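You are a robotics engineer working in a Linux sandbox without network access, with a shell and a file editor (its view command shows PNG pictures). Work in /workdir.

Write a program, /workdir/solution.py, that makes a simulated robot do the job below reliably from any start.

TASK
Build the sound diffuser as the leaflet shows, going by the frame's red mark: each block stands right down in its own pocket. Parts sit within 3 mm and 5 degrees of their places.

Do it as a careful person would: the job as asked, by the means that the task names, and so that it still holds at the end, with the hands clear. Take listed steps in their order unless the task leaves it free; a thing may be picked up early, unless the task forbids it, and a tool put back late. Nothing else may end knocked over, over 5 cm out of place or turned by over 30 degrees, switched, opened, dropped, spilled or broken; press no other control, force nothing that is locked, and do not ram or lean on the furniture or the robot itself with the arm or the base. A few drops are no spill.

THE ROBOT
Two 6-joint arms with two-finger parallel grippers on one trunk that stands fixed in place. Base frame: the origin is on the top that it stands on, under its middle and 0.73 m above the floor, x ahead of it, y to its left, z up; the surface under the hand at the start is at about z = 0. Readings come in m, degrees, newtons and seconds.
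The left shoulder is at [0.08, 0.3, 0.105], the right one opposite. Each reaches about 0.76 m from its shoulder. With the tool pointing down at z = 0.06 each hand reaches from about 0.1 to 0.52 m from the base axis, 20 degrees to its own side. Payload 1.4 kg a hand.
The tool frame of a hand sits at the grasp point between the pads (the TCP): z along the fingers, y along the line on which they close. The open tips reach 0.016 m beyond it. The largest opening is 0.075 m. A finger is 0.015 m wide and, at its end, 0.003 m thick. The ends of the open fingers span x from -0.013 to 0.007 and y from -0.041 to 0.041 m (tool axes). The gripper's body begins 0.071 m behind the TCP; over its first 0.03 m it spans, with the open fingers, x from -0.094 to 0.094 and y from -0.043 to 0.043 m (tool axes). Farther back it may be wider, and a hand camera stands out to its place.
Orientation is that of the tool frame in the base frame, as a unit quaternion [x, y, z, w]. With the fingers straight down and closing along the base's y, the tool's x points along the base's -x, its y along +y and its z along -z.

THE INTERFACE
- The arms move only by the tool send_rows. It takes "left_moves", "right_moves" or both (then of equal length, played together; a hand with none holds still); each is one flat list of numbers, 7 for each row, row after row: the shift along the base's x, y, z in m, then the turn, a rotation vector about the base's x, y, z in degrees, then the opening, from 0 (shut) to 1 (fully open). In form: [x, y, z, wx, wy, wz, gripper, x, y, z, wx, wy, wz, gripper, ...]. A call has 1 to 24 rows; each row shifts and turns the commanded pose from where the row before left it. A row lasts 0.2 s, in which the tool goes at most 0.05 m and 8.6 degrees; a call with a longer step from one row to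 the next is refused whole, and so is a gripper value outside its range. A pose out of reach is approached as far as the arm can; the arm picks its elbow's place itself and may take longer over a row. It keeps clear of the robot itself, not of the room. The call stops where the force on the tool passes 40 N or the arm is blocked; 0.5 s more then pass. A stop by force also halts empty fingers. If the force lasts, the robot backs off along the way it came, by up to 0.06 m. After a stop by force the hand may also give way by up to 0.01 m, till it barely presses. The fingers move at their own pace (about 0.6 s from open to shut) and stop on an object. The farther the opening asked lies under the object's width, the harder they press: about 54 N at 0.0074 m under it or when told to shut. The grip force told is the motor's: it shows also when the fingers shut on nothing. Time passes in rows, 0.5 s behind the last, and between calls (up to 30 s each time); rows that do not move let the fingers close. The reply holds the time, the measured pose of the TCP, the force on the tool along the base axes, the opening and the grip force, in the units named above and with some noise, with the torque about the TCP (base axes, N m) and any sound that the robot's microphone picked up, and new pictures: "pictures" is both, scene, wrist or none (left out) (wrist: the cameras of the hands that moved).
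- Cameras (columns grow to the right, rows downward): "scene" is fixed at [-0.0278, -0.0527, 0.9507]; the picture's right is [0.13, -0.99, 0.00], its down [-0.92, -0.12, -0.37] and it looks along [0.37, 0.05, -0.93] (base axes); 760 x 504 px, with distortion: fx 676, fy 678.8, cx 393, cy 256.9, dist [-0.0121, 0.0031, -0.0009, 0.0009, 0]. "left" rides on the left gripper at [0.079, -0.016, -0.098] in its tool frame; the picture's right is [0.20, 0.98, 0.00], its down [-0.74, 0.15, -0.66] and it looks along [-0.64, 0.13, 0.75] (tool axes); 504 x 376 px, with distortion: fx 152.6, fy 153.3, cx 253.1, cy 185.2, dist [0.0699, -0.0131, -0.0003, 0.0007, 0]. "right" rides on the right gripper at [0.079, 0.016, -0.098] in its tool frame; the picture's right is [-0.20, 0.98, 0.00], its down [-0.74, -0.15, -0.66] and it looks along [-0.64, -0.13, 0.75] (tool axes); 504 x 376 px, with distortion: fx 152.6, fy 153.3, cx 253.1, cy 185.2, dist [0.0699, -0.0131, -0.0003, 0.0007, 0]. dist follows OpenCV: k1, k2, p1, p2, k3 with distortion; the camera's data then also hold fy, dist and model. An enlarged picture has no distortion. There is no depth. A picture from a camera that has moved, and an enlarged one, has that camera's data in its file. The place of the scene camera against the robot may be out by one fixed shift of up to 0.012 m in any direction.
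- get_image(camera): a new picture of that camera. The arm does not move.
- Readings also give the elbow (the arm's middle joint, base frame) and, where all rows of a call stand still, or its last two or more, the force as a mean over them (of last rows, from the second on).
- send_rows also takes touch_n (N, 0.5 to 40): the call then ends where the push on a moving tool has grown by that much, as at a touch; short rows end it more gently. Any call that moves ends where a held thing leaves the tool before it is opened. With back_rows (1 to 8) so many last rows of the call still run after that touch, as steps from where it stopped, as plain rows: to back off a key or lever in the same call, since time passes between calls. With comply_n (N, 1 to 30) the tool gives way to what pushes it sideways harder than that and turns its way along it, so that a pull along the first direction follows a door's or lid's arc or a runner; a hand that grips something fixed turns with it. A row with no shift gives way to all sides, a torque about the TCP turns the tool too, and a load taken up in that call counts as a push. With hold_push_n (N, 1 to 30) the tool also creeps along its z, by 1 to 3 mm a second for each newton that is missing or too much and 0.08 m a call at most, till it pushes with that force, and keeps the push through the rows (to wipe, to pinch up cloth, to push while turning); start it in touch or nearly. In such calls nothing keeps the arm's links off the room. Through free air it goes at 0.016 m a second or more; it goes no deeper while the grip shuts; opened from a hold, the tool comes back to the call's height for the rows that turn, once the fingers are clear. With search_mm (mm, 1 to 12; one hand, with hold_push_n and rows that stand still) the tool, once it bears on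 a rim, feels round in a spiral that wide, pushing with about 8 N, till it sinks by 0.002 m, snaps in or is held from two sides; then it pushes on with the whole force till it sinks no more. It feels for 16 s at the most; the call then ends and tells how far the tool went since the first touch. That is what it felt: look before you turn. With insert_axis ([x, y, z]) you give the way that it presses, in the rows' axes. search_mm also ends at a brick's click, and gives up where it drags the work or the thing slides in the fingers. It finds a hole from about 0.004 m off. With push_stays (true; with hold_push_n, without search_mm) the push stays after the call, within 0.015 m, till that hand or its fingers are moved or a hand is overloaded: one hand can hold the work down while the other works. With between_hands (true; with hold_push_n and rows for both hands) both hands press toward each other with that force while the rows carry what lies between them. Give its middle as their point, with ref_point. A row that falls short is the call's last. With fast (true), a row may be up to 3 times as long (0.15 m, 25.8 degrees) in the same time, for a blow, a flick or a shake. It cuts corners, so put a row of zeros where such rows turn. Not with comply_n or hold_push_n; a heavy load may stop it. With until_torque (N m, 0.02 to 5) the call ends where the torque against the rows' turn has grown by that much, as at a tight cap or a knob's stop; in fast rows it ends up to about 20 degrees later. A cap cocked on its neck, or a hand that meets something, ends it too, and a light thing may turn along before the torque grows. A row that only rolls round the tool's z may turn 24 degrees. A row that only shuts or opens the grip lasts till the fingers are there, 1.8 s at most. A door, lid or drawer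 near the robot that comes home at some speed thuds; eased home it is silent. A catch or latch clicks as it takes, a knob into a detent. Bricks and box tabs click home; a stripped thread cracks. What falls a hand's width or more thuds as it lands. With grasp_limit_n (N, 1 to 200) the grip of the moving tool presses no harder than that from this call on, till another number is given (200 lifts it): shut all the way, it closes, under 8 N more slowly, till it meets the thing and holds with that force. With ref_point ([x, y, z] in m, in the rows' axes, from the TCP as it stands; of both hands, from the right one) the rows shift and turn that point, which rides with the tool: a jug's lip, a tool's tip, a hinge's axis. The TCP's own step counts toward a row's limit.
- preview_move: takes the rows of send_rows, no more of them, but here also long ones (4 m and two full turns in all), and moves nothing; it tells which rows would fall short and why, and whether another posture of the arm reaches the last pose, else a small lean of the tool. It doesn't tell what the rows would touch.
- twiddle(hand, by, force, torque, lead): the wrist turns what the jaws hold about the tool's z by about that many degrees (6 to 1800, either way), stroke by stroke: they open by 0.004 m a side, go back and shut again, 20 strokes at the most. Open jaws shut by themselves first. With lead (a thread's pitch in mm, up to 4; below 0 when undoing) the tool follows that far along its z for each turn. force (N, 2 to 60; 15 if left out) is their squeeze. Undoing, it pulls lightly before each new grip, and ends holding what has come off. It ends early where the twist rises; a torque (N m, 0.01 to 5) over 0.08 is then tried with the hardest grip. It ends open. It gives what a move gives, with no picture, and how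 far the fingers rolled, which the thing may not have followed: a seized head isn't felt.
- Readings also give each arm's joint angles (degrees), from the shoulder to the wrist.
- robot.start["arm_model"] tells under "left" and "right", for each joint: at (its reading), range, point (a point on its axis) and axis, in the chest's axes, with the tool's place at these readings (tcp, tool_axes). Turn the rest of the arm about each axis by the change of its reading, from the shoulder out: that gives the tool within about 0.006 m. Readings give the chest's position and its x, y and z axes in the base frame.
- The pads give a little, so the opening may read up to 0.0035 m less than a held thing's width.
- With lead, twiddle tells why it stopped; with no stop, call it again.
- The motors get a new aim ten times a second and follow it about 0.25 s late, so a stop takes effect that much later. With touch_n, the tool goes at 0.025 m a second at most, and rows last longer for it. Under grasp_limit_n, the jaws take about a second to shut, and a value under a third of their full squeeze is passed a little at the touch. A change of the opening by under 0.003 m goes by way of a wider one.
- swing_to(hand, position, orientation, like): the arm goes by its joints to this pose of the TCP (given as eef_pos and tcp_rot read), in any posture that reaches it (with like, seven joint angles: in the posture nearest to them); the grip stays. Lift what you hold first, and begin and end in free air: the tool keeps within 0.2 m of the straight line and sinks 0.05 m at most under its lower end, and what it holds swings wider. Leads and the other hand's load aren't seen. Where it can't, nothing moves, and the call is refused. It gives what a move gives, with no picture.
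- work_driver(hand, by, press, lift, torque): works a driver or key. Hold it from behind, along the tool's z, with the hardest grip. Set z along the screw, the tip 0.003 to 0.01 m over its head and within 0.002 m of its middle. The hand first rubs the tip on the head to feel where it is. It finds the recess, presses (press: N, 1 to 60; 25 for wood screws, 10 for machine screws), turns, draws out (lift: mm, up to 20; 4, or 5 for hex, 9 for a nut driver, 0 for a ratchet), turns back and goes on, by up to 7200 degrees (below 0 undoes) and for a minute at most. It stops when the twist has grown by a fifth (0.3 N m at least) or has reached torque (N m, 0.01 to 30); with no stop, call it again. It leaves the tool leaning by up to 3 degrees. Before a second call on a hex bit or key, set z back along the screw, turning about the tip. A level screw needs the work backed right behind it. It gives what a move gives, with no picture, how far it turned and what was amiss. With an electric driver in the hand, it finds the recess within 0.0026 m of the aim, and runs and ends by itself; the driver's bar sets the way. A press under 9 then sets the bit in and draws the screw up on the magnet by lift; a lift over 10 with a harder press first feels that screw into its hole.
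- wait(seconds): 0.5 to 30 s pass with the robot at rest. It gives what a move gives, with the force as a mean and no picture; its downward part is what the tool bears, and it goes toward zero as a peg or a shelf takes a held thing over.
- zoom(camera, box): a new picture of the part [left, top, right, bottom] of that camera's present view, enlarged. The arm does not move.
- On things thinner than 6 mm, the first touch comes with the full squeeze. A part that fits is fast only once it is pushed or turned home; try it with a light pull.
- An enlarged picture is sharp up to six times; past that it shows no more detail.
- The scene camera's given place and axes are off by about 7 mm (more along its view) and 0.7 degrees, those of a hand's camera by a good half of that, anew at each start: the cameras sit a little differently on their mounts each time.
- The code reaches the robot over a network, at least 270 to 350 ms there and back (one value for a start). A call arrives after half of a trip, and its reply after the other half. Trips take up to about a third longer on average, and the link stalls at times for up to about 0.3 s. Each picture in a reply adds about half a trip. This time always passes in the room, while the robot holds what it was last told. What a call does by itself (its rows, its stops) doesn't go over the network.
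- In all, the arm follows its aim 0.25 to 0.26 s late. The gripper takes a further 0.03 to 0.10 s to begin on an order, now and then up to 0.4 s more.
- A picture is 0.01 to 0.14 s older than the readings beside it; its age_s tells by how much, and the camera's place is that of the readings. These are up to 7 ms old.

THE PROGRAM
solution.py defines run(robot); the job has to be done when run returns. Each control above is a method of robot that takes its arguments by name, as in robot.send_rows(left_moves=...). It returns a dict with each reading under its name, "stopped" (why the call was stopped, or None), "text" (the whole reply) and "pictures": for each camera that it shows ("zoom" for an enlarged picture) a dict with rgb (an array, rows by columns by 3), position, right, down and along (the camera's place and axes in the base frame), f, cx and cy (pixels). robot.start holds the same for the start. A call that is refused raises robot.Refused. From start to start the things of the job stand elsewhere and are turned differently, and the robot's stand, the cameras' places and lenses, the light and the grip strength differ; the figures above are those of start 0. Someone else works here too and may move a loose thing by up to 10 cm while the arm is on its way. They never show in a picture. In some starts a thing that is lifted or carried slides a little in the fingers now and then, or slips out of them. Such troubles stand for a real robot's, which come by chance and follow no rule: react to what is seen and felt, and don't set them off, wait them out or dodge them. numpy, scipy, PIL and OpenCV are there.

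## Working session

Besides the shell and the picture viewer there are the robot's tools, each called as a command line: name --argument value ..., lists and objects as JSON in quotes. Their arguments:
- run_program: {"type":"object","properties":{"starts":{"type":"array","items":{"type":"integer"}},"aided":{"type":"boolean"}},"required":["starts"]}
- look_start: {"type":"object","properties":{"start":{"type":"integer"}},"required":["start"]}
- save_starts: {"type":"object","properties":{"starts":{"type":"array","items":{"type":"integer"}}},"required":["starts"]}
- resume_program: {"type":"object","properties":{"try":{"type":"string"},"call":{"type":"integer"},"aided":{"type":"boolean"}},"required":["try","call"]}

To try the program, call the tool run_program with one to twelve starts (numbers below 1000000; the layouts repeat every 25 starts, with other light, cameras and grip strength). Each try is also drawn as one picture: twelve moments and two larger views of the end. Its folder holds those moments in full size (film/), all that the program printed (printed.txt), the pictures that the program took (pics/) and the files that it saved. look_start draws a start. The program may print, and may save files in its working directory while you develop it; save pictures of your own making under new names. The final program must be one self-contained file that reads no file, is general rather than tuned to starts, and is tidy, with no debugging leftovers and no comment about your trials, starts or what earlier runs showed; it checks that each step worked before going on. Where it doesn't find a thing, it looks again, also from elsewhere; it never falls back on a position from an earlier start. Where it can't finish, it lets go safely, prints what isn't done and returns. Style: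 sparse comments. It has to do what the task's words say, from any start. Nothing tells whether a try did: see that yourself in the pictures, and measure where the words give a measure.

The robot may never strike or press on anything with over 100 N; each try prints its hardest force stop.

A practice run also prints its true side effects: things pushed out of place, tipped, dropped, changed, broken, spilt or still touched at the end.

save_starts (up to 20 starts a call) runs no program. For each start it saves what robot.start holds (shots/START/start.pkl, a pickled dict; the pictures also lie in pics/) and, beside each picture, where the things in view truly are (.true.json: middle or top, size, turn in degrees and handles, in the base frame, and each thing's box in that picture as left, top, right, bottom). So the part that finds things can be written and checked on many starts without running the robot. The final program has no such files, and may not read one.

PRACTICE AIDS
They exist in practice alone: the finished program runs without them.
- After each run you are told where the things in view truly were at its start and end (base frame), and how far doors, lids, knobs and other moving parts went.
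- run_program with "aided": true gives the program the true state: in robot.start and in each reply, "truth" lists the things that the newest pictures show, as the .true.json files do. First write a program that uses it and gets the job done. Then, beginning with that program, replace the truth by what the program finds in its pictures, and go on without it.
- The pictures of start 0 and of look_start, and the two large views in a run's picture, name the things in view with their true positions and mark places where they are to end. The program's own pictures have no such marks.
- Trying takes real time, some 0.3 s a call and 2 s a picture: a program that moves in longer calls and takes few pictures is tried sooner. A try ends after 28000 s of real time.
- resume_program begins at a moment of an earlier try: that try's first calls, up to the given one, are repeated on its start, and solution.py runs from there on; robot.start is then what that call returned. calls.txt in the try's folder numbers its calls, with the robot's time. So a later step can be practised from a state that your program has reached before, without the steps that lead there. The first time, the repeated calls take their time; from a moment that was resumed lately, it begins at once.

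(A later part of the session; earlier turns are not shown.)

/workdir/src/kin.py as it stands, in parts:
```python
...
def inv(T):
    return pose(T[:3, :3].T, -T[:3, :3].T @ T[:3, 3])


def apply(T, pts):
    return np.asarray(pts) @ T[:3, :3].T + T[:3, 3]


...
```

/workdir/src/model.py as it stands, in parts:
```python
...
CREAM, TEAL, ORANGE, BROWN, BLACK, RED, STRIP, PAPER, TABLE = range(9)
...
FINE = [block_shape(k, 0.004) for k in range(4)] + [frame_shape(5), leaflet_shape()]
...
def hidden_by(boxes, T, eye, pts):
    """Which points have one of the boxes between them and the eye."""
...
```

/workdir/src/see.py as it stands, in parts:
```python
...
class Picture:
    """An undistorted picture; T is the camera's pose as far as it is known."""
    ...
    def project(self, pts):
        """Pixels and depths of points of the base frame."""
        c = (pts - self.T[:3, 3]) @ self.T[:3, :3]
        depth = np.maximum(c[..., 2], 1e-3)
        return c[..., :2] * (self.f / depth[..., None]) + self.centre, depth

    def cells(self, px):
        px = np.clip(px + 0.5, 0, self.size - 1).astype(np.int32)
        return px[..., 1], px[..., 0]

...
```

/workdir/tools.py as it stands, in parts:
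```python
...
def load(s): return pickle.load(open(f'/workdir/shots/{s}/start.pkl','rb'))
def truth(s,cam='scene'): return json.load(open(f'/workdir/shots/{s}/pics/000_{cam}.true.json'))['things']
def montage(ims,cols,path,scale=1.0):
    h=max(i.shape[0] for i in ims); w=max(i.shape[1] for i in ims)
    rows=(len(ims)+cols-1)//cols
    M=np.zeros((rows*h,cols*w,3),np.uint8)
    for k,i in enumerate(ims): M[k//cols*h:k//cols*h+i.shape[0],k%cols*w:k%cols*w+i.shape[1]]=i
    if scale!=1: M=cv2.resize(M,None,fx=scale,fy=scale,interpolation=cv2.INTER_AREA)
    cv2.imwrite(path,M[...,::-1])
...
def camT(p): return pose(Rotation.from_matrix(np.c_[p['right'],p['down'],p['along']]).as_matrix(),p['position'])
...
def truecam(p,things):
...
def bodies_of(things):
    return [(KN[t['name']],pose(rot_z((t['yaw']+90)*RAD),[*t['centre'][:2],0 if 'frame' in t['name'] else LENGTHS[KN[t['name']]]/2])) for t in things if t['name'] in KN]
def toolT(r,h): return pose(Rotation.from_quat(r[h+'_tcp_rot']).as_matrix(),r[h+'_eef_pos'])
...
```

run_program --starts '[0,3,12,20,18,7,34,40]' --aided true

```text
start 0: the program ran to its end; ended at 70 s after 29 calls; force stops 0; side effects: none; picture: runs/007_start0/film.png
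truly, at the start (base frame, m): diffuser frame middle [0.275, 0.037, 0.016], turned -89.0 degrees; short block middle [0.177, -0.158, 0.015], turned -58.0 degrees; short block middle [0.113, 0.113, 0.015], turned -77.0 degrees; short block middle [0.413, 0.343, 0.015], turned -94.0 degrees; short block middle [0.436, 0.119, 0.015], turned -107.0 degrees; medium block middle [0.458, -0.029, 0.028], turned -91.0 degrees; medium block middle [0.394, -0.152, 0.028], turned -103.0 degrees; medium block middle [0.157, 0.288, 0.028], turned -114.0 degrees; medium block middle [0.312, -0.253, 0.028], turned -77.0 degrees; long block middle [0.474, -0.106, 0.04], turned 72.0 degrees; long block middle [0.316, 0.208, 0.04], turned -95.0 degrees; long block middle [0.323, 0.301, 0.04], turned -107.0 degrees; long block middle [0.393, -0.256, 0.04], turned -102.0 degrees; extra long block middle [0.482, -0.246, 0.053], turned -96.0 degrees; extra long block middle [0.231, -0.254, 0.053], turned -70.0 degrees; extra long block middle [0.448, 0.197, 0.053], turned 27.0 degrees
truly, at the end (base frame, m): diffuser frame middle [0.275, 0.037, 0.016], turned -89.0 degrees; short block middle [0.177, -0.158, 0.015], turned -58.0 degrees; short block middle [0.113, 0.113, 0.015], turned -77.0 degrees; short block middle [0.413, 0.343, 0.015], turned -94.0 degrees; short block middle [0.436, 0.119, 0.015], turned -107.0 degrees; medium block middle [0.458, -0.029, 0.028], turned -91.0 degrees; medium block middle [0.394, -0.152, 0.028], turned -103.0 degrees; medium block middle [0.157, 0.288, 0.028], turned -114.0 degrees; medium block middle [0.312, -0.253, 0.028], turned -77.0 degrees; long block middle [0.474, -0.106, 0.04], turned 72.0 degrees; long block middle [0.316, 0.208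, 0.04], turned -95.0 degrees; long block middle [0.323, 0.301, 0.04], turned -107.0 degrees; long block middle [0.393, -0.256, 0.04], turned -102.0 degrees; extra long block middle [0.482, -0.246, 0.053], turned -96.0 degrees; extra long block middle [0.231, -0.254, 0.053], turned -70.0 degrees; extra long block middle [0.448, 0.197, 0.053], turned 27.0 degrees
left [0.28 0.04 0.  ] [-31.  -3.  82.  75.  17. -76.] [0.22 0.05 0.37] [231, 32, 457, 201]
left [0.28 0.04 0.  ] [-44. -12.  97.  67.  11. 104.] [0.34 0.17 0.3 ] [11, 0, 266, 190]
left [0.18 0.26 0.  ] [-67. -23. 106.  83. -26.  65.] [0.22 0.25 0.33] [0, 0, 254, 189]
left [0.42 0.26 0.  ] [-14. -17.  98.  68. -14.  86.] [0.3  0.38 0.35] [61, 20, 309, 205]
left [0.45 0.04 0.  ] [-37.  19.  60.  64.  -6. 100.] [0.47 0.16 0.36] [0, 11, 266, 210]
left [0.12 0.04 0.  ] [-55. -26. 109.  78.  19. -59.] [0.03 0.12 0.32] [145, 0, 417, 202]
right [0.28 0.04 0.  ] [ 76.  20.  68.  80.  43. -42.] [ 0.22 -0.06  0.33] [218, 0, 504, 212]
right [0.28 0.04 0.  ] [58. 12. 54. 81.  2. 94.] [0.15 0.08 0.41] [62, 67, 248, 206]
right [ 0.18 -0.18  0.  ] [ 50. -29. 101.  82. -15.  51.] [ 0.03 -0.15  0.34] [17, 5, 287, 206]
right [ 0.42 -0.18  0.  ] [ 52.  15.  77.  78.  40. -98.] [ 0.38 -0.11  0.36] [213, 80, 395, 216]

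start 3: the program ran to its end; ended at 74 s after 29 calls; force stops 0; side effects: none; picture: runs/007_start3/film.png
truly, at the start (base frame, m): diffuser frame middle [0.369, 0.029, 0.016], turned -100.0 degrees; short block middle [0.193, -0.081, 0.015], turned 100.0 degrees; short block middle [0.556, 0.283, 0.015], turned 3.0 degrees; short block middle [0.381, 0.193, 0.015], turned -98.0 degrees; medium block middle [0.372, -0.139, 0.028], turned -65.0 degrees; medium block middle [0.268, -0.138, 0.028], turned -117.0 degrees; medium block middle [0.228, 0.272, 0.028], turned -71.0 degrees; medium block middle [0.246, -0.233, 0.028], turned -94.0 degrees; long block middle [0.47, -0.176, 0.04], turned -96.0 degrees; long block middle [0.289, 0.202, 0.04], turned -67.0 degrees; long block middle [0.331, 0.295, 0.04], turned 21.0 degrees; long block middle [0.376, -0.22, 0.04], turned -100.0 degrees; extra long block middle [0.442, -0.27, 0.053], turned -106.0 degrees; extra long block middle [0.454, 0.196, 0.053], turned -75.0 degrees; extra long block middle [0.401, 0.286, 0.053], turned -77.0 degrees; red patch plug middle [0.357, -0.42, 0.005], turned -105.0 degrees
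truly, at the end (base frame, m): diffuser frame middle [0.369, 0.029, 0.016], turned -100.0 degrees; short block middle [0.193, -0.081, 0.015], turned 100.0 degrees; short block middle [0.556, 0.283, 0.015], turned 3.0 degrees; short block middle [0.381, 0.193, 0.015], turned -98.0 degrees; medium block middle [0.372, -0.139, 0.028], turned -65.0 degrees; medium block middle [0.268, -0.138, 0.028], turned -117.0 degrees; medium block middle [0.228, 0.272, 0.028], turned -71.0 degrees; medium block middle [0.246, -0.233, 0.028], turned -94.0 degrees; long block middle [0.47, -0.176, 0.04], turned -96.0 degrees; long block middle [0.289, 0.202, 0.04], turned -67.0 degrees; long block middle [0.331, 0.295, 0.04], turned 21.0 degrees; long block middle [0.376, -0.22, 0.04], turned -100.0 degrees; extra long block middle [0.442, -0.27, 0.053], turned -106.0 degrees; extra long block middle [0.127, -0.072, 0.053], turned 8.0 degrees; extra long block middle [0.454, 0.196, 0.053], turned -75.0 degrees; extra long block middle [0.401, 0.286, 0.053], turned -77.0 degrees
left [0.37 0.03 0.  ] [-39.   1.  87.  62.   0. -82.] [ 0.24 -0.01  0.31] [218, 15, 472, 205]
left [0.37 0.03 0.  ] [-65. -20. 113.  50. -21. 110.] [0.29 0.13 0.34] [44, 19, 302, 211]
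left [0.18 0.25 0.  ] [-67. -23. 106.  83. -26.  65.] [0.22 0.25 0.33] [0, 0, 258, 193]
left [0.42 0.25 0.  ] [ 24.   1.  94.  70.  33. -84.] [0.39 0.29 0.34] [171, 40, 405, 215]
left [0.45 0.03 0.  ] [-37.  19.  60.  64.  -6. 100.] [0.47 0.16 0.37] [0, 19, 256, 210]
left [0.12 0.03 0.  ] [-55. -26. 109.  78.  19. -59.] [0.03 0.12 0.32] [141, 0, 411, 201]
right [0.37 0.03 0.  ] [ 23.  -1.  95.  60. -22. 106.] [ 0.33 -0.04  0.35] [81, 8, 350, 209]
right [0.37 0.03 0.  ] [48. 12. 63. 83.  4. 77.] [0.2  0.03 0.34] [105, 3, 332, 172]
right [ 0.18 -0.19  0.  ] [ 50. -29. 101.  82. -15.  51.] [ 0.03 -0.14  0.34] [12, 6, 282, 208]
right [ 0.42 -0.19  0.  ] [ 23.   6.  84.  65.  15. -89.] [ 0.41 -0.3   0.32] [192, 0, 480, 214]

start 12: the program ran to its end; ended at 71 s after 29 calls; force stops 0; side effects: none; picture: runs/007_start12/film.png
truly, at the start (base frame, m): diffuser frame middle [0.238, -0.028, 0.016], turned -92.0 degrees; short block middle [0.063, -0.078, 0.015], turned 106.0 degrees; short block middle [0.138, 0.137, 0.015], turned -55.0 degrees; short block middle [0.413, 0.249, 0.015], turned -91.0 degrees; short block middle [0.325, 0.14, 0.015], turned -97.0 degrees; medium block middle [0.344, -0.206, 0.028], turned -78.0 degrees; medium block middle [0.265, -0.188, 0.028], turned -130.0 degrees; medium block middle [0.172, 0.244, 0.028], turned -107.0 degrees; medium block middle [0.155, -0.29, 0.028], turned -75.0 degrees; long block middle [0.395, -0.138, 0.04], turned -80.0 degrees; long block middle [0.252, 0.16, 0.04], turned -78.0 degrees; long block middle [0.255, 0.255, 0.04], turned -71.0 degrees; long block middle [0.361, -0.297, 0.04], turned -96.0 degrees; extra long block middle [0.444, -0.291, 0.053], turned -115.0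 degrees; extra long block middle [0.084, -0.145, 0.053], turned -87.0 degrees; extra long block middle [0.402, 0.072, 0.053], turned -81.0 degrees
truly, at the end (base frame, m): diffuser frame middle [0.238, -0.028, 0.016], turned -92.0 degrees; short block middle [0.063, -0.078, 0.015], turned 106.0 degrees; short block middle [0.138, 0.137, 0.015], turned -55.0 degrees; short block middle [0.413, 0.249, 0.015], turned -91.0 degrees; short block middle [0.325, 0.14, 0.015], turned -97.0 degrees; medium block middle [0.344, -0.206, 0.028], turned -78.0 degrees; medium block middle [0.265, -0.188, 0.028], turned -130.0 degrees; medium block middle [0.172, 0.244, 0.028], turned -107.0 degrees; medium block middle [0.155, -0.29, 0.028], turned -75.0 degrees; long block middle [0.395, -0.138, 0.04], turned -80.0 degrees; long block middle [0.252, 0.16, 0.04], turned -78.0 degrees; long block middle [0.255, 0.255, 0.04], turned -71.0 degrees; long block middle [0.361, -0.297, 0.04], turned -96.0 degrees; extra long block middle [0.444, -0.291, 0.053], turned -115.0 degrees; extra long block middle [0.084, -0.145, 0.053], turned -87.0 degrees; extra long block middle [0.402, 0.072, 0.053], turned -81.0 degrees
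left [ 0.24 -0.03  0.  ] [ -52.  -14.  100.   62.   -1. -104.] [ 0.16 -0.01  0.34] [211, 0, 487, 205]
left [ 0.24 -0.03  0.  ] [-78.  -5.  77.  70. -26.  85.] [0.24 0.09 0.42] [4, 50, 225, 215]
left [0.18 0.19 0.  ] [-67. -23. 106.  83. -26.  65.] [0.22 0.25 0.33] [5, 1, 287, 212]
left [0.42 0.19 0.  ] [-37.   2.  87.  72. -27.  88.] [0.37 0.25 0.35] [84, 35, 324, 214]
right [ 0.24 -0.03  0.  ] [ 38.  -4.  91.  83. -21.  66.] [ 0.15 -0.06  0.34] [139, 47, 345, 200]
right [ 0.24 -0.03  0.  ] [ 30.   5.  80.  83. -19. 104.] [ 0.29 -0.01  0.36] [88, 25, 346, 217]
right [ 0.18 -0.25  0.  ] [  50.  -38.  109.   84.   10. -101.] [ 0.24 -0.29  0.35] [261, 37, 504, 218]
right [ 0.42 -0.25  0.  ] [  34.   -3.   93.   63.   30. -103.] [ 0.38 -0.25  0.37] [213, 44, 435, 210]
right [ 0.45 -0.03  0.  ] [  4.   1.  82.  60. -31.  83.] [ 0.35 -0.14  0.41] [45, 30, 275, 201]
right [ 0.12 -0.03  0.  ] [ 82. -41. 103.  82.  -9.  89.] [-0.05 -0.16  0.38] [138, 77, 314, 208]

start 20: the program ran to its end; ended at 78 s after 28 calls; force stops 0; side effects: none; picture: runs/007_start20/film.png
truly, at the start (base frame, m): diffuser frame middle [0.28, -0.369, 0.016], turned -102.0 degrees; short block middle [0.083, -0.529, 0.015], turned -18.0 degrees; short block middle [0.164, -0.2, 0.015], turned -87.0 degrees; short block middle [0.381, -0.057, 0.015], turned -98.0 degrees; short block middle [0.452, -0.275, 0.015], turned -94.0 degrees; medium block middle [0.376, -0.55, 0.028], turned -80.0 degrees; medium block middle [0.301, -0.553, 0.028], turned -84.0 degrees; medium block middle [0.202, -0.131, 0.028], turned -36.0 degrees; medium block middle [0.256, -0.655, 0.028], turned -112.0 degrees; long block middle [0.446, -0.477, 0.04], turned -91.0 degrees; long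 block middle [0.309, -0.199, 0.04], turned -97.0 degrees; long block middle [0.302, -0.109, 0.04], turned -93.0 degrees; long block middle [0.369, -0.687, 0.04], turned 137.0 degrees; extra long block middle [0.468, -0.621, 0.053], turned -91.0 degrees; extra long block middle [0.176, -0.617, 0.053], turned -120.0 degrees; extra long block middle [0.456, -0.203, 0.053], turned -111.0 degrees
truly, at the end (base frame, m): diffuser frame middle [0.28, -0.369, 0.016], turned -102.0 degrees; short block middle [0.083, -0.529, 0.015], turned -18.0 degrees; short block middle [0.164, -0.2, 0.015], turned -87.0 degrees; short block middle [0.381, -0.057, 0.015], turned -98.0 degrees; short block middle [0.452, -0.275, 0.015], turned -94.0 degrees; medium block middle [0.376, -0.55, 0.028], turned -80.0 degrees; medium block middle [0.301, -0.553, 0.028], turned -84.0 degrees; medium block middle [0.202, -0.131, 0.028], turned -36.0 degrees; medium block middle [0.256, -0.655, 0.028], turned -112.0 degrees; long block middle [0.446, -0.477, 0.04], turned -91.0 degrees; long block middle [0.309, -0.199, 0.04], turned -97.0 degrees; long block middle [0.302, -0.109, 0.04], turned -93.0 degrees; long block middle [0.369, -0.687, 0.04], turned 137.0 degrees; extra long block middle [0.468, -0.621, 0.053], turned -91.0 degrees; extra long block middle [0.176, -0.617, 0.053], turned -120.0 degrees; extra long block middle [0.456, -0.203, 0.053], turned -111.0 degrees
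right [ 0.28 -0.37  0.  ] [  -3.  -22.  105.   73.    9. -109.] [ 0.28 -0.44  0.34] [195, 0, 483, 214]
right [ 0.28 -0.37  0.  ] [-12. -32.  99.  77.  13. 102.] [ 0.29 -0.25  0.37] [0, 19, 248, 204]
right [ 0.18 -0.15  0.  ] [ 31. -34. 104.  80.   1. 106.] [ 0.17 -0.1   0.36] [4, 0, 288, 211]
right [ 0.42 -0.15  0.  ] [ 60.  10.  63.  71.  44. -93.] [ 0.33 -0.11  0.46] [273, 37, 504, 209]
right [ 0.18 -0.59  0.  ] [-81. -17.  90.  73.   3. 111.] [ 0.21 -0.57  0.39] [35, 0, 289, 189]
right [ 0.42 -0.59  0.  ] [-49.  -5.  97.  47.   0. 112.] [ 0.39 -0.52  0.35] [5, 6, 289, 218]
right [ 0.45 -0.37  0.  ] [  21.    3.   57.   80.   23. -103.] [ 0.37 -0.33  0.49] [261, 0, 502, 179]
right [ 0.12 -0.37  0.  ] [-82. -16. 110.  84.  19. -79.] [-0.05 -0.47  0.3 ] [242, 78, 491, 265]

start 18: the program ran to its end; ended at 73 s after 27 calls; force stops 0; side effects: none; picture: runs/007_start18/film.png
truly, at the start (base frame, m): diffuser frame middle [0.301, -0.374, 0.016], turned -87.0 degrees; short block middle [0.164, -0.557, 0.015], turned -109.0 degrees; short block middle [0.204, -0.22, 0.015], turned -97.0 degrees; short block middle [0.456, -0.118, 0.015], turned -90.0 degrees; short block middle [0.44, -0.21, 0.015], turned 66.0 degrees; medium block middle [0.384, -0.541, 0.028], turned -92.0 degrees; medium block middle [0.289, -0.528, 0.028], turned -106.0 degrees; medium block middle [0.122, -0.128, 0.028], turned -119.0 degrees; medium block middle [0.305, -0.62, 0.028], turned -106.0 degrees; long block middle [0.474, -0.401, 0.04], turned -75.0 degrees; long block middle [0.306, -0.211, 0.04], turned -76.0 degrees; long block middle [0.295, -0.1, 0.04], turned -108.0 degrees; long block middle [0.395, -0.62, 0.04], turned -152.0 degrees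; extra long block middle [0.479, -0.653, 0.053], turned -82.0 degrees; extra long block middle [0.083, -0.464, 0.053], turned 50.0 degrees; extra long block middle [0.467, -0.299, 0.053], turned 24.0 degrees
truly, at the end (base frame, m): diffuser frame middle [0.301, -0.374, 0.016], turned -87.0 degrees; short block middle [0.164, -0.557, 0.015], turned -109.0 degrees; short block middle [0.204, -0.22, 0.015], turned -97.0 degrees; short block middle [0.456, -0.118, 0.015], turned -90.0 degrees; short block middle [0.44, -0.21, 0.015], turned 66.0 degrees; medium block middle [0.384, -0.541, 0.028], turned -92.0 degrees; medium block middle [0.289, -0.528, 0.028], turned -106.0 degrees; medium block middle [0.122, -0.128, 0.028], turned -119.0 degrees; medium block middle [0.305, -0.62, 0.028], turned -106.0 degrees; long block middle [0.474, -0.401, 0.04], turned -75.0 degrees; long block middle [0.306, -0.211, 0.04], turned -76.0 degrees; long block middle [0.395, -0.62, 0.04], turned -152.0 degrees; extra long block middle [0.479, -0.653, 0.053], turned -82.0 degrees; extra long block middle [0.083, -0.464, 0.053], turned 50.0 degrees; extra long block middle [0.467, -0.299, 0.053], turned 24.0 degrees; extra long block middle [0.36, -0.131, 0.053], turned -86.0 degrees
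right [ 0.3  -0.37  0.  ] [  -3.  -22.  105.   73.    9. -109.] [ 0.28 -0.44  0.34] [187, 0, 469, 210]
right [ 0.3  -0.37  0.  ] [-12. -32.  99.  77.  13. 102.] [ 0.29 -0.25  0.37] [9, 10, 260, 197]
right [ 0.18 -0.15  0.  ] [ 31. -34. 104.  80.   1. 106.] [ 0.17 -0.1   0.36] [2, 0, 290, 214]
right [ 0.42 -0.15  0.  ] [ 60.  10.  63.  71.  44. -93.] [ 0.33 -0.11  0.46] [268, 32, 504, 208]
right [ 0.18 -0.59  0.  ] [-81. -17.  90.  73.   3. 111.] [ 0.21 -0.57  0.39] [39, 0, 292, 188]
right [ 0.42 -0.59  0.  ] [-49.  -5.  97.  47.   0. 112.] [ 0.39 -0.52  0.35] [13, 9, 292, 217]
right [ 0.45 -0.37  0.  ] [ -1.   4.  77.  71.  17. 102.] [ 0.45 -0.22  0.33] [45, 0, 300, 190]
right [ 0.12 -0.37  0.  ] [-82. -16. 110.  84.  19. -79.] [-0.05 -0.47  0.3 ] [239, 78, 487, 263]

start 7: the program ran to its end; ended at 85 s after 31 calls; force stops 0; side effects: none; picture: runs/007_start7/film.png
truly, at the start (base frame, m): diffuser frame middle [0.335, 0.029, 0.016], turned -88.0 degrees; short block middle [0.174, -0.022, 0.015], turned 136.0 degrees; short block middle [0.263, 0.223, 0.015], turned -80.0 degrees; short block middle [0.518, 0.302, 0.015], turned -178.0 degrees; short block middle [0.368, 0.231, 0.015], turned -78.0 degrees; medium block middle [0.394, -0.162, 0.028], turned -60.0 degrees; medium block middle [0.294, -0.141, 0.028], turned -127.0 degrees; medium block middle [0.19, 0.311, 0.028], turned 110.0 degrees; medium block middle [0.306, -0.228, 0.028], turned -94.0 degrees; long block middle [0.468, -0.115, 0.04], turned -94.0 degrees; long block middle [0.175, 0.112, 0.04], turned -86.0 degrees; long block middle [0.312, 0.31, 0.04], turned 27.0 degrees; long block middle [0.379, -0.277, 0.04], turned -166.0 degrees; extra long block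 middle [0.478, -0.252, 0.053], turned -96.0 degrees; extra long block middle [0.204, -0.222, 0.053], turned -89.0 degrees; extra long block middle [0.457, 0.204, 0.053], turned -68.0 degrees
truly, at the end (base frame, m): diffuser frame middle [0.335, 0.029, 0.016], turned -88.0 degrees; short block middle [0.174, -0.022, 0.015], turned 136.0 degrees; short block middle [0.263, 0.223, 0.015], turned -80.0 degrees; short block middle [0.518, 0.302, 0.015], turned -178.0 degrees; short block middle [0.368, 0.231, 0.015], turned -78.0 degrees; medium block middle [0.394, -0.162, 0.028], turned -60.0 degrees; medium block middle [0.294, -0.141, 0.028], turned -127.0 degrees; medium block middle [0.19, 0.311, 0.028], turned 110.0 degrees; medium block middle [0.306, -0.228, 0.028], turned -94.0 degrees; long block middle [0.468, -0.115, 0.04], turned -94.0 degrees; long block middle [0.175, 0.112, 0.04], turned -86.0 degrees; long block middle [0.312, 0.31, 0.04], turned 27.0 degrees; long block middle [0.379, -0.277, 0.04], turned -166.0 degrees; extra long block middle [0.478, -0.252, 0.053], turned -96.0 degrees; extra long block middle [0.204, -0.222, 0.053], turned -89.0 degrees; extra long block middle [0.457, 0.204, 0.053], turned -68.0 degrees
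left [0.34 0.03 0.  ] [-39.   1.  87.  62.   0. -82.] [ 0.24 -0.01  0.31] [228, 0, 504, 205]
left [0.34 0.03 0.  ] [ -13.  -14.  101.   71.   28. -100.] [0.29 0.11 0.37] [150, 30, 391, 210]
left [0.18 0.25 0.  ] [-67. -23. 106.  83. -26.  65.] [0.22 0.25 0.33] [0, 0, 256, 191]
left [0.42 0.25 0.  ] [ 24.   1.  94.  70.  33. -84.] [0.39 0.29 0.34] [171, 42, 404, 216]
left [0.45 0.03 0.  ] [-37.  19.  60.  64.  -6. 100.] [0.47 0.16 0.36] [0, 18, 257, 210]
left [0.12 0.03 0.  ] [-55. -26. 109.  78.  19. -59.] [0.03 0.12 0.32] [142, 0, 412, 201]
right [0.34 0.03 0.  ] [ 43.  14.  67.  77.  -2. 107.] [0.29 0.07 0.34] [59, 0, 334, 204]
right [0.34 0.03 0.  ] [ 62.   5.  75.  73.  17. -88.] [ 0.32 -0.1   0.37] [220, 44, 428, 199]
right [ 0.18 -0.19  0.  ] [ 50. -29. 101.  82. -15.  51.] [ 0.03 -0.15  0.34] [10, 4, 283, 207]
right [ 0.42 -0.19  0.  ] [ 23.   6.  84.  65.  15. -89.] [ 0.41 -0.3   0.32] [194, 0, 481, 214]

start 34: the program ran to its end; ended at 86 s after 31 calls; force stops 0; side effects: none; picture: runs/007_start34/film.png
truly, at the start (base frame, m): diffuser frame middle [0.351, 0.03, 0.016], turned -86.0 degrees; short block middle [0.089, -0.087, 0.015], turned -3.0 degrees; short block middle [0.154, 0.121, 0.015], turned -117.0 degrees; short block middle [0.466, 0.291, 0.015], turned -85.0 degrees; short block middle [0.396, 0.187, 0.015], turned -81.0 degrees; medium block middle [0.381, -0.126, 0.028], turned -106.0 degrees; medium block middle [0.263, -0.126, 0.028], turned -83.0 degrees; medium block middle [0.147, 0.208, 0.028], turned 95.0 degrees; medium block middle [0.312, -0.22, 0.028], turned -65.0 degrees; long block middle [0.466, -0.182, 0.04], turned -93.0 degrees; long block middle [0.295, 0.191, 0.04], turned -83.0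 degrees; long block middle [0.312, 0.302, 0.04], turned -110.0 degrees; long block middle [0.38, -0.233, 0.04], turned -100.0 degrees; extra long block middle [0.464, -0.244, 0.053], turned -77.0 degrees; extra long block middle [0.227, -0.249, 0.053], turned -117.0 degrees; extra long block middle [0.465, 0.213, 0.053], turned -96.0 degrees
truly, at the end (base frame, m): diffuser frame middle [0.351, 0.03, 0.016], turned -86.0 degrees; short block middle [0.089, -0.087, 0.015], turned -3.0 degrees; short block middle [0.154, 0.121, 0.015], turned -117.0 degrees; short block middle [0.466, 0.291, 0.015], turned -85.0 degrees; short block middle [0.396, 0.187, 0.015], turned -81.0 degrees; medium block middle [0.381, -0.126, 0.028], turned -106.0 degrees; medium block middle [0.263, -0.126, 0.028], turned -83.0 degrees; medium block middle [0.147, 0.208, 0.028], turned 95.0 degrees; medium block middle [0.312, -0.22, 0.028], turned -65.0 degrees; long block middle [0.466, -0.182, 0.04], turned -93.0 degrees; long block middle [0.295, 0.191, 0.04], turned -83.0 degrees; long block middle [0.312, 0.302, 0.04], turned -110.0 degrees; long block middle [0.38, -0.233, 0.04], turned -100.0 degrees; extra long block middle [0.464, -0.244, 0.053], turned -77.0 degrees; extra long block middle [0.227, -0.249, 0.053], turned -117.0 degrees; extra long block middle [0.465, 0.213, 0.053], turned -96.0 degrees
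left [0.35 0.03 0.  ] [-39.   1.  87.  62.   0. -82.] [ 0.24 -0.01  0.31] [226, 5, 493, 204]
left [0.35 0.03 0.  ] [-65. -20. 113.  50. -21. 110.] [0.29 0.12 0.34] [42, 30, 297, 220]
left [0.18 0.25 0.  ] [-67. -23. 106.  83. -26.  65.] [0.22 0.25 0.33] [0, 0, 256, 191]
left [0.42 0.25 0.  ] [ 24.   1.  94.  70.  33. -84.] [0.39 0.29 0.34] [171, 42, 405, 216]
left [0.45 0.03 0.  ] [-37.  19.  60.  64.  -6. 100.] [0.47 0.16 0.36] [0, 14, 261, 209]
left [0.12 0.03 0.  ] [-55. -26. 109.  78.  19. -59.] [0.03 0.12 0.32] [143, 0, 412, 201]
right [0.35 0.03 0.  ] [ 43.  14.  67.  77.  -2. 107.] [0.29 0.07 0.35] [70, 0, 345, 205]
right [0.35 0.03 0.  ] [ 62.   5.  75.  73.  17. -88.] [ 0.32 -0.1   0.37] [213, 35, 425, 194]
right [ 0.18 -0.19  0.  ] [ 50. -29. 101.  82. -15.  51.] [ 0.03 -0.15  0.34] [12, 6, 283, 208]
right [ 0.42 -0.19  0.  ] [ 23.   6.  84.  65.  15. -89.] [ 0.41 -0.3   0.32] [192, 0, 479, 214]

start 40: the program ran to its end; ended at 71 s after 29 calls; force stops 0; side effects: none; picture: runs/007_start40/film.png
truly, at the start (base frame, m): diffuser frame middle [0.335, 0.047, 0.016], turned -91.0 degrees; short block middle [0.201, -0.125, 0.015], turned 35.0 degrees; short block middle [0.112, 0.135, 0.015], turned -54.0 degrees; short block middle [0.442, 0.285, 0.015], turned -83.0 degrees; short block middle [0.364, 0.201, 0.015], turned -83.0 degrees; medium block middle [0.376, -0.16, 0.028], turned -155.0 degrees; medium block middle [0.175, -0.013, 0.028], turned -98.0 degrees; medium block middle [0.161, 0.284, 0.028], turned -78.0 degrees; medium block middle [0.329, -0.24, 0.028], turned -46.0 degrees; long block middle [0.469, -0.142, 0.04], turned -104.0 degrees; long block middle [0.293, 0.202, 0.04], turned -79.0 degrees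; long block middle [0.297, 0.266, 0.04], turned -97.0 degrees; long block middle [0.412, -0.281, 0.04], turned -26.0 degrees; extra long block middle [0.493, -0.217, 0.053], turned -109.0 degrees; extra long block middle [0.183, -0.217, 0.053], turned -124.0 degrees; extra long block middle [0.473, 0.196, 0.053], turned -89.0 degrees
truly, at the end (base frame, m): diffuser frame middle [0.335, 0.047, 0.016], turned -91.0 degrees; short block middle [0.201, -0.125, 0.015], turned 35.0 degrees; short block middle [0.112, 0.135, 0.015], turned -54.0 degrees; short block middle [0.442, 0.285, 0.015], turned -83.0 degrees; short block middle [0.364, 0.201, 0.015], turned -83.0 degrees; medium block middle [0.376, -0.16, 0.028], turned -155.0 degrees; medium block middle [0.175, -0.013, 0.028], turned -98.0 degrees; medium block middle [0.161, 0.284, 0.028], turned -78.0 degrees; medium block middle [0.329, -0.24, 0.028], turned -46.0 degrees; long block middle [0.469, -0.142, 0.04], turned -104.0 degrees; long block middle [0.293, 0.202, 0.04], turned -79.0 degrees; long block middle [0.297, 0.266, 0.04], turned -97.0 degrees; long block middle [0.412, -0.281, 0.04], turned -26.0 degrees; extra long block middle [0.493, -0.217, 0.053], turned -109.0 degrees; extra long block middle [0.183, -0.217, 0.053], turned -124.0 degrees; extra long block middle [0.473, 0.196, 0.053], turned -89.0 degrees
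left [0.34 0.05 0.  ] [-39.   1.  87.  62.   0. -82.] [ 0.24 -0.01  0.31] [235, 10, 504, 210]
left [0.34 0.05 0.  ] [ -13.  -14.  101.   71.   28. -100.] [0.29 0.11 0.37] [155, 42, 389, 217]
left [0.18 0.27 0.  ] [-67. -23. 106.  83. -26.  65.] [0.21 0.25 0.33] [0, 0, 251, 187]
left [0.42 0.27 0.  ] [-14. -17.  98.  68. -14.  86.] [0.3  0.38 0.34] [54, 9, 313, 202]
left [0.45 0.05 0.  ] [-37.  19.  60.  64.  -6. 100.] [0.47 0.16 0.36] [0, 0, 278, 207]
left [0.12 0.05 0.  ] [-55. -26. 109.  78.  19. -59.] [0.03 0.12 0.32] [149, 0, 423, 204]
right [0.34 0.05 0.  ] [ 15.   9.  81.  74. -37.  84.] [ 0.34 -0.08  0.38] [107, 41, 328, 206]
right [0.34 0.05 0.  ] [ 47. -18. 105.  57.  -1.  90.] [ 0.16 -0.02  0.33] [85, 18, 319, 192]
right [ 0.18 -0.17  0.  ] [  52.  -42.  107.   80.    2. -102.] [ 0.24 -0.28  0.35] [258, 26, 504, 209]
right [ 0.42 -0.17  0.  ] [-29.   9.  86.  82. -44.  82.] [ 0.4  -0.33  0.36] [132, 64, 319, 203]
```

```bash
cd /workdir && cat > t8.py <<'E'
from tools import *
import sys
for n in sys.argv[1:]:
    st,LOG,tr=pickle.load(open(f'runs/007_start{n}/log.pkl','rb'))
    montage([cv2.resize(p['rgb'],(504,376)) for h,p,_,_ in LOG],4,f'tmp/s{n}.png',.9)
    print(n,[(t['name'],np.round(t['centre'],2).tolist(),np.round(t['size'],2).tolist()) for t in tr if 'block' not in t['name'] and 'frame' not in t['name']],sum('block' in t['name'] for t in tr))
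E
python t8.py 0 3 12 20 18 7 34 40
```

```text
0 [] 15
3 [('red patch plug', [0.36, -0.42, 0.0], [0.01, 0.01, 0.05])] 16
12 [] 15
20 [] 15
18 [('ball grille', [0.25, 0.15, 0.15], [0.05, 0.05, 0.06]), ('diffuser leaflet', [0.62, -0.35, 0.13], [0.42, 0.19, 0.26])] 16
7 [] 15
34 [] 15
40 [] 15
```

View /workdir/tmp/s3.png

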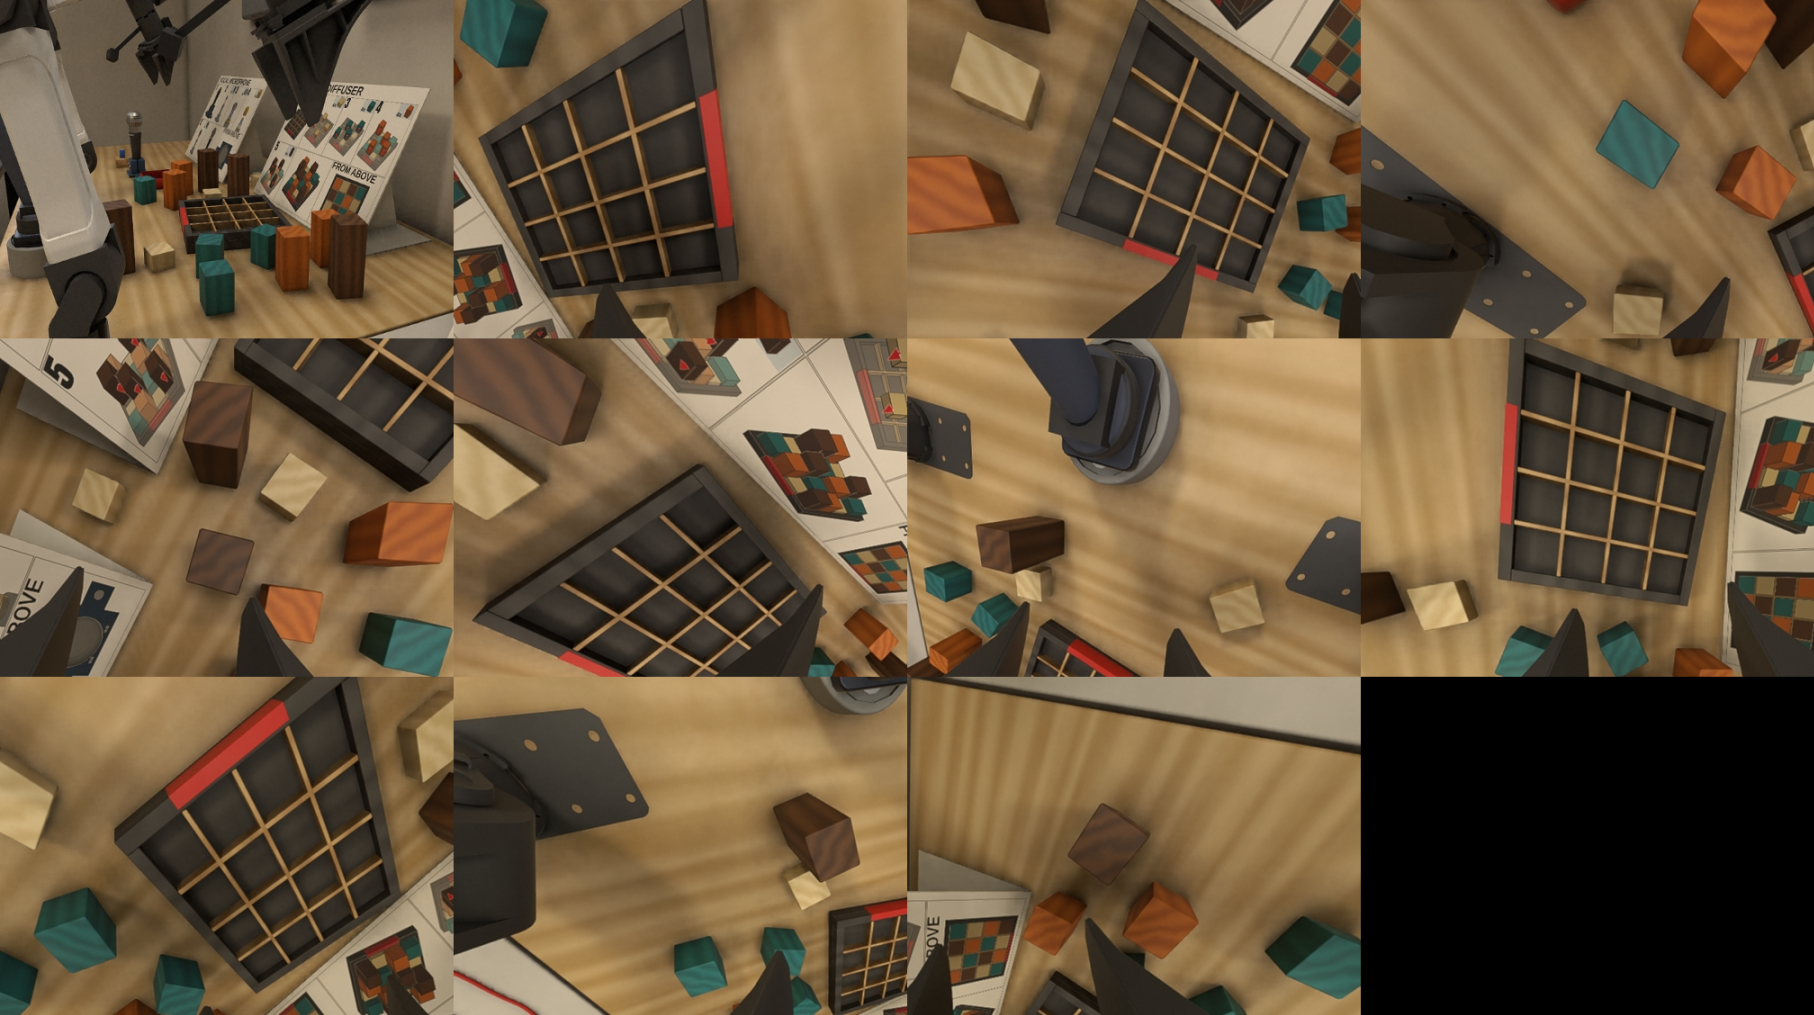

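```bash
cd /workdir && cat > t9.py <<'E'
from tools import *
import glob
exec(open('src/world.py').read())
# colour statistics from the saved starts (true cameras fitted from boxes)
rows=[];tabs=[]
for n in range(33):
    st=load(n); allt={}
    for c in ('scene','left','right'):
        for t in truth(n,c): allt[tuple(t['centre'])]=t
    B=bodies_of(allt.values()); sol=[(FINE[k].boxes,T) for k,T in B]
    for c in ('scene','left','right'):
        p=st['pictures'][c]; T,x,cnt,res=truecam(p,truth(n,c))
        if cnt<3: continue
        P=Picture(p,c) if c=='scene' else Picture(p,c,None,inv(camT(p))@toolT(st,c),.075)
        P.T=T; f=P.log@np.array([[1/3,1/3,1/3],[1,-1,0],[0,1,-1]]).T
        fy=[T for k,T in B if k==4]
        if not fy: continue
        g=np.array([[x,y+fy[0][1,3],0] for x in np.arange(.12,.44,.01) for y in np.arange(-.3,.3,.01)])
        ok=np.ones(len(g),bool)
        for b,S in sol: ok&=~hidden_by(b,S,T[:3,3],g)
        px,d=P.project(g); ok&=P.usable[P.cells(px)]&(d>.02)
        if ok.sum()<50: continue
        tv=f[P.cells(px[ok])]; ref=np.median(tv,0); tabs.append((n,c,*ref,*np.percentile(f[...,0][P.usable],[50,90])))
        for v in tv[::10]: rows.append((TABLE,1,*(v-ref)))
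        for k,S in B:
            sh=FINE[k]; pts=apply(S,sh.face_at); nn=sh.face_normal@S[:3,:3].T; e=T[:3,3]-pts; e/=np.linalg.norm(e,axis=1)[:,None]
            ok=(e*nn).sum(1)>.35
            for b,S2 in sol: ok&=~hidden_by(b,S2,T[:3,3],pts)
            px,d=P.project(pts); ok&=P.usable[P.cells(px)]&(d>.02)
            for i in np.flatnonzero(ok): rows.append((sh.face_colour[i],nn[i,2],*(f[P.cells(px[i])]-ref)))
R=np.array(rows); np.save('tmp/col.npy',R)
T=np.array([t[2:] for t in tabs]); print('table l,a,b,p50,p90',np.percentile(T,[0,5,50,95,100],axis=0), np.percentile(T[:,0]-T[:,4],[0,5,50,95,100]))
for k,name in enumerate('CREAM TEAL ORANGE BROWN BLACK RED STRIP PAPER TABLE'.split()):
    for top in(1,0):
        v=R[(R[:,0]==k)&((R[:,1]>.5)==top),2:]
        if len(v): print(name,'top' if top else 'side',len(v),*[np.percentile(v[:,j],[10,25,50,75,90]).round(2) for j in range(3)])
E
python t9.py
```

```text
table l,a,b,p50,p90 [[4.3526 0.1522 0.2512 4.3473 4.9103]
 [4.4783 0.1657 0.3007 4.4761 4.9984]
 [4.7449 0.2186 0.3599 4.7842 5.24  ]
 [4.951  0.2551 0.4174 5.0513 5.4304]
 [5.059  0.3264 0.4492 5.1854 5.5438]] [-0.7814 -0.6739 -0.4875 -0.3532 -0.1498]
CREAM top 688 [-0.08  0.18  0.3   0.39  0.45] [-0.08 -0.07 -0.06 -0.05 -0.04] [-0.07 -0.05 -0.04 -0.02  0.  ]
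CREAM side 440 [-0.8  -0.63 -0.44 -0.22 -0.03] [-0.02  0.    0.03  0.05  0.08] [-0.09  0.02  0.06  0.1   0.13]
TEAL top 712 [-0.39 -0.33 -0.26 -0.2  -0.13] [-0.77 -0.74 -0.7  -0.66 -0.62] [-0.32 -0.31 -0.3  -0.29 -0.28]
TEAL side 482 [-1.15 -0.97 -0.79 -0.63 -0.47] [-0.73 -0.69 -0.62 -0.5  -0.28] [-0.26 -0.24 -0.22 -0.18 -0.15]
ORANGE top 782 [-0.42 -0.29 -0.2  -0.12 -0.03] [0.3  0.33 0.35 0.37 0.38] [0.18 0.24 0.3  0.34 0.38]
ORANGE side 632 [-0.97 -0.83 -0.66 -0.5  -0.35] [0.34 0.38 0.4  0.42 0.44] [0.32 0.41 0.48 0.52 0.56]
BROWN top 533 [-0.97 -0.76 -0.55 -0.42 -0.31] [-0.13  0.06  0.1   0.12  0.13] [-0.23 -0.13 -0.08 -0.05 -0.01]
BROWN side 551 [-1.24 -1.1  -0.91 -0.74 -0.58] [-0.02  0.14  0.17  0.19  0.2 ] [-0.16  0.02  0.06  0.09  0.12]
BLACK top 3835 [-0.63 -0.56 -0.49 -0.41 -0.32] [-0.14 -0.13 -0.12 -0.11 -0.1 ] [-0.27 -0.26 -0.25 -0.24 -0.22]
RED top 335 [-0.33 -0.28 -0.23 -0.19 -0.14] [0.7  0.74 0.79 0.85 0.89] [-0.25 -0.24 -0.22 -0.21 -0.19]
STRIP top 2370 [-0.4  -0.21 -0.08  0.02  0.11] [-0.03 -0.01  0.    0.02  0.04] [-0.1  -0.07 -0.04 -0.01  0.04]
TABLE top 4850 [-0.33 -0.15  0.    0.11  0.19] [-0.03 -0.02  0.    0.02  0.03] [-0.06 -0.02  0.    0.03  0.05]
```

```bash
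cd /workdir && cat > t10.py <<'E'
from tools import *
for n in (0,12,18,40):
    st,LOG,tr=pickle.load(open(f'runs/007_start{n}/log.pkl','rb'))
    o=[]
    for h,p in list(st['pictures'].items())+[(l[0],l[1]) for l in LOG]:
        P=Picture(p,h); f=(P.log@np.array([[1/3,1/3,1/3],[1,-1,0],[0,1,-1]]).T)[::3,::3].reshape(-1,3)
        m=(abs(f[:,1]-.23)<.12)&(abs(f[:,2]-.37)<.15); r=np.median(f[m],0)
        g=(abs(f[:,1]-r[1]+.17)<.08)&(abs(f[:,2]-r[2]+.25)<.1)&(f[:,0]>r[0]); 
        o.append(f"{h[0]} {r.round(2)} {m.mean():.2f}"+(f" paper{(np.median(f[g],0)-r).round(2)}" if g.mean()>.05 else ''))
    print(n,' | '.join(sorted(o)))
E
python t10.py
```

```text
0 l [4.73 0.21 0.31] 0.48 paper[ 0.58 -0.13 -0.21] | l [4.78 0.23 0.35] 0.33 paper[ 0.51 -0.14 -0.25] | l [4.79 0.23 0.34] 0.55 paper[ 0.42 -0.14 -0.24] | l [4.85 0.22 0.33] 0.66 | l [4.89 0.22 0.33] 0.68 | l [4.96 0.22 0.34] 0.68 | l [4.98 0.21 0.35] 0.71 | r [4.95 0.26 0.37] 0.56 | r [4.96 0.25 0.36] 0.60 paper[ 0.38 -0.12 -0.23] | r [5.   0.26 0.37] 0.63 | r [5.06 0.25 0.37] 0.25 paper[ 0.36 -0.13 -0.25] | r [5.07 0.26 0.38] 0.75 | s [4.81 0.23 0.37] 0.47 paper[ 0.32 -0.13 -0.25] | s [4.85 0.23 0.37] 0.43 paper[ 0.39 -0.14 -0.25]
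12 l [4.63 0.24 0.39] 0.64 paper[ 0.54 -0.14 -0.23] | l [4.65 0.24 0.39] 0.44 paper[ 0.42 -0.14 -0.23] | l [4.67 0.23 0.39] 0.61 | l [4.7  0.23 0.39] 0.69 | l [4.82 0.23 0.39] 0.61 | r [4.53 0.22 0.36] 0.38 paper[ 0.65 -0.13 -0.21] | r [4.6  0.22 0.38] 0.29 paper[ 0.4  -0.13 -0.22] | r [4.64 0.22 0.37] 0.60 | r [4.64 0.22 0.38] 0.60 | r [4.67 0.22 0.39] 0.65 paper[ 0.31 -0.14 -0.24] | r [4.71 0.22 0.4 ] 0.65 | r [4.72 0.21 0.38] 0.62 paper[ 0.36 -0.14 -0.24] | s [4.77 0.23 0.41] 0.49 paper[ 0.34 -0.14 -0.24] | s [4.78 0.23 0.41] 0.44 paper[ 0.42 -0.13 -0.24]
18 l [4.64 0.23 0.39] 0.48 paper[ 0.46 -0.13 -0.24] | r [4.69 0.19 0.34] 0.56 paper[ 0.54 -0.12 -0.19] | r [4.77 0.19 0.36] 0.60 paper[ 0.39 -0.12 -0.21] | r [4.82 0.18 0.36] 0.58 | r [4.83 0.19 0.35] 0.61 | r [4.86 0.19 0.37] 0.56 paper[ 0.32 -0.13 -0.23] | r [4.91 0.17 0.35] 0.78 | r [4.91 0.19 0.37] 0.39 paper[ 0.39 -0.13 -0.23] | r [4.92 0.17 0.35] 0.64 paper[ 0.29 -0.12 -0.24] | r [4.98 0.18 0.37] 0.60 | s [4.77 0.17 0.36] 0.19 paper[ 0.24 -0.12 -0.24] | s [4.79 0.17 0.36] 0.23 paper[ 0.16 -0.12 -0.23]
40 l [4.6  0.25 0.4 ] 0.42 paper[ 0.56 -0.13 -0.22] | l [4.73 0.24 0.36] 0.40 paper[ 0.53 -0.12 -0.19] | l [4.8  0.25 0.4 ] 0.55 paper[ 0.39 -0.13 -0.22] | l [4.83 0.24 0.4 ] 0.60 | l [4.96 0.23 0.39] 0.57 paper[ 0.39 -0.12 -0.22] | l [4.96 0.23 0.4 ] 0.72 | l [4.97 0.23 0.38] 0.69 | r [4.8  0.22 0.38] 0.65 | r [4.84 0.21 0.37] 0.79 | r [4.86 0.21 0.38] 0.60 | r [4.87 0.21 0.38] 0.30 paper[ 0.38 -0.13 -0.22] | r [4.88 0.22 0.38] 0.67 | s [4.89 0.21 0.35] 0.46 paper[ 0.29 -0.12 -0.23] | s [4.91 0.21 0.34] 0.41 paper[ 0.38 -0.13 -0.24]
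```

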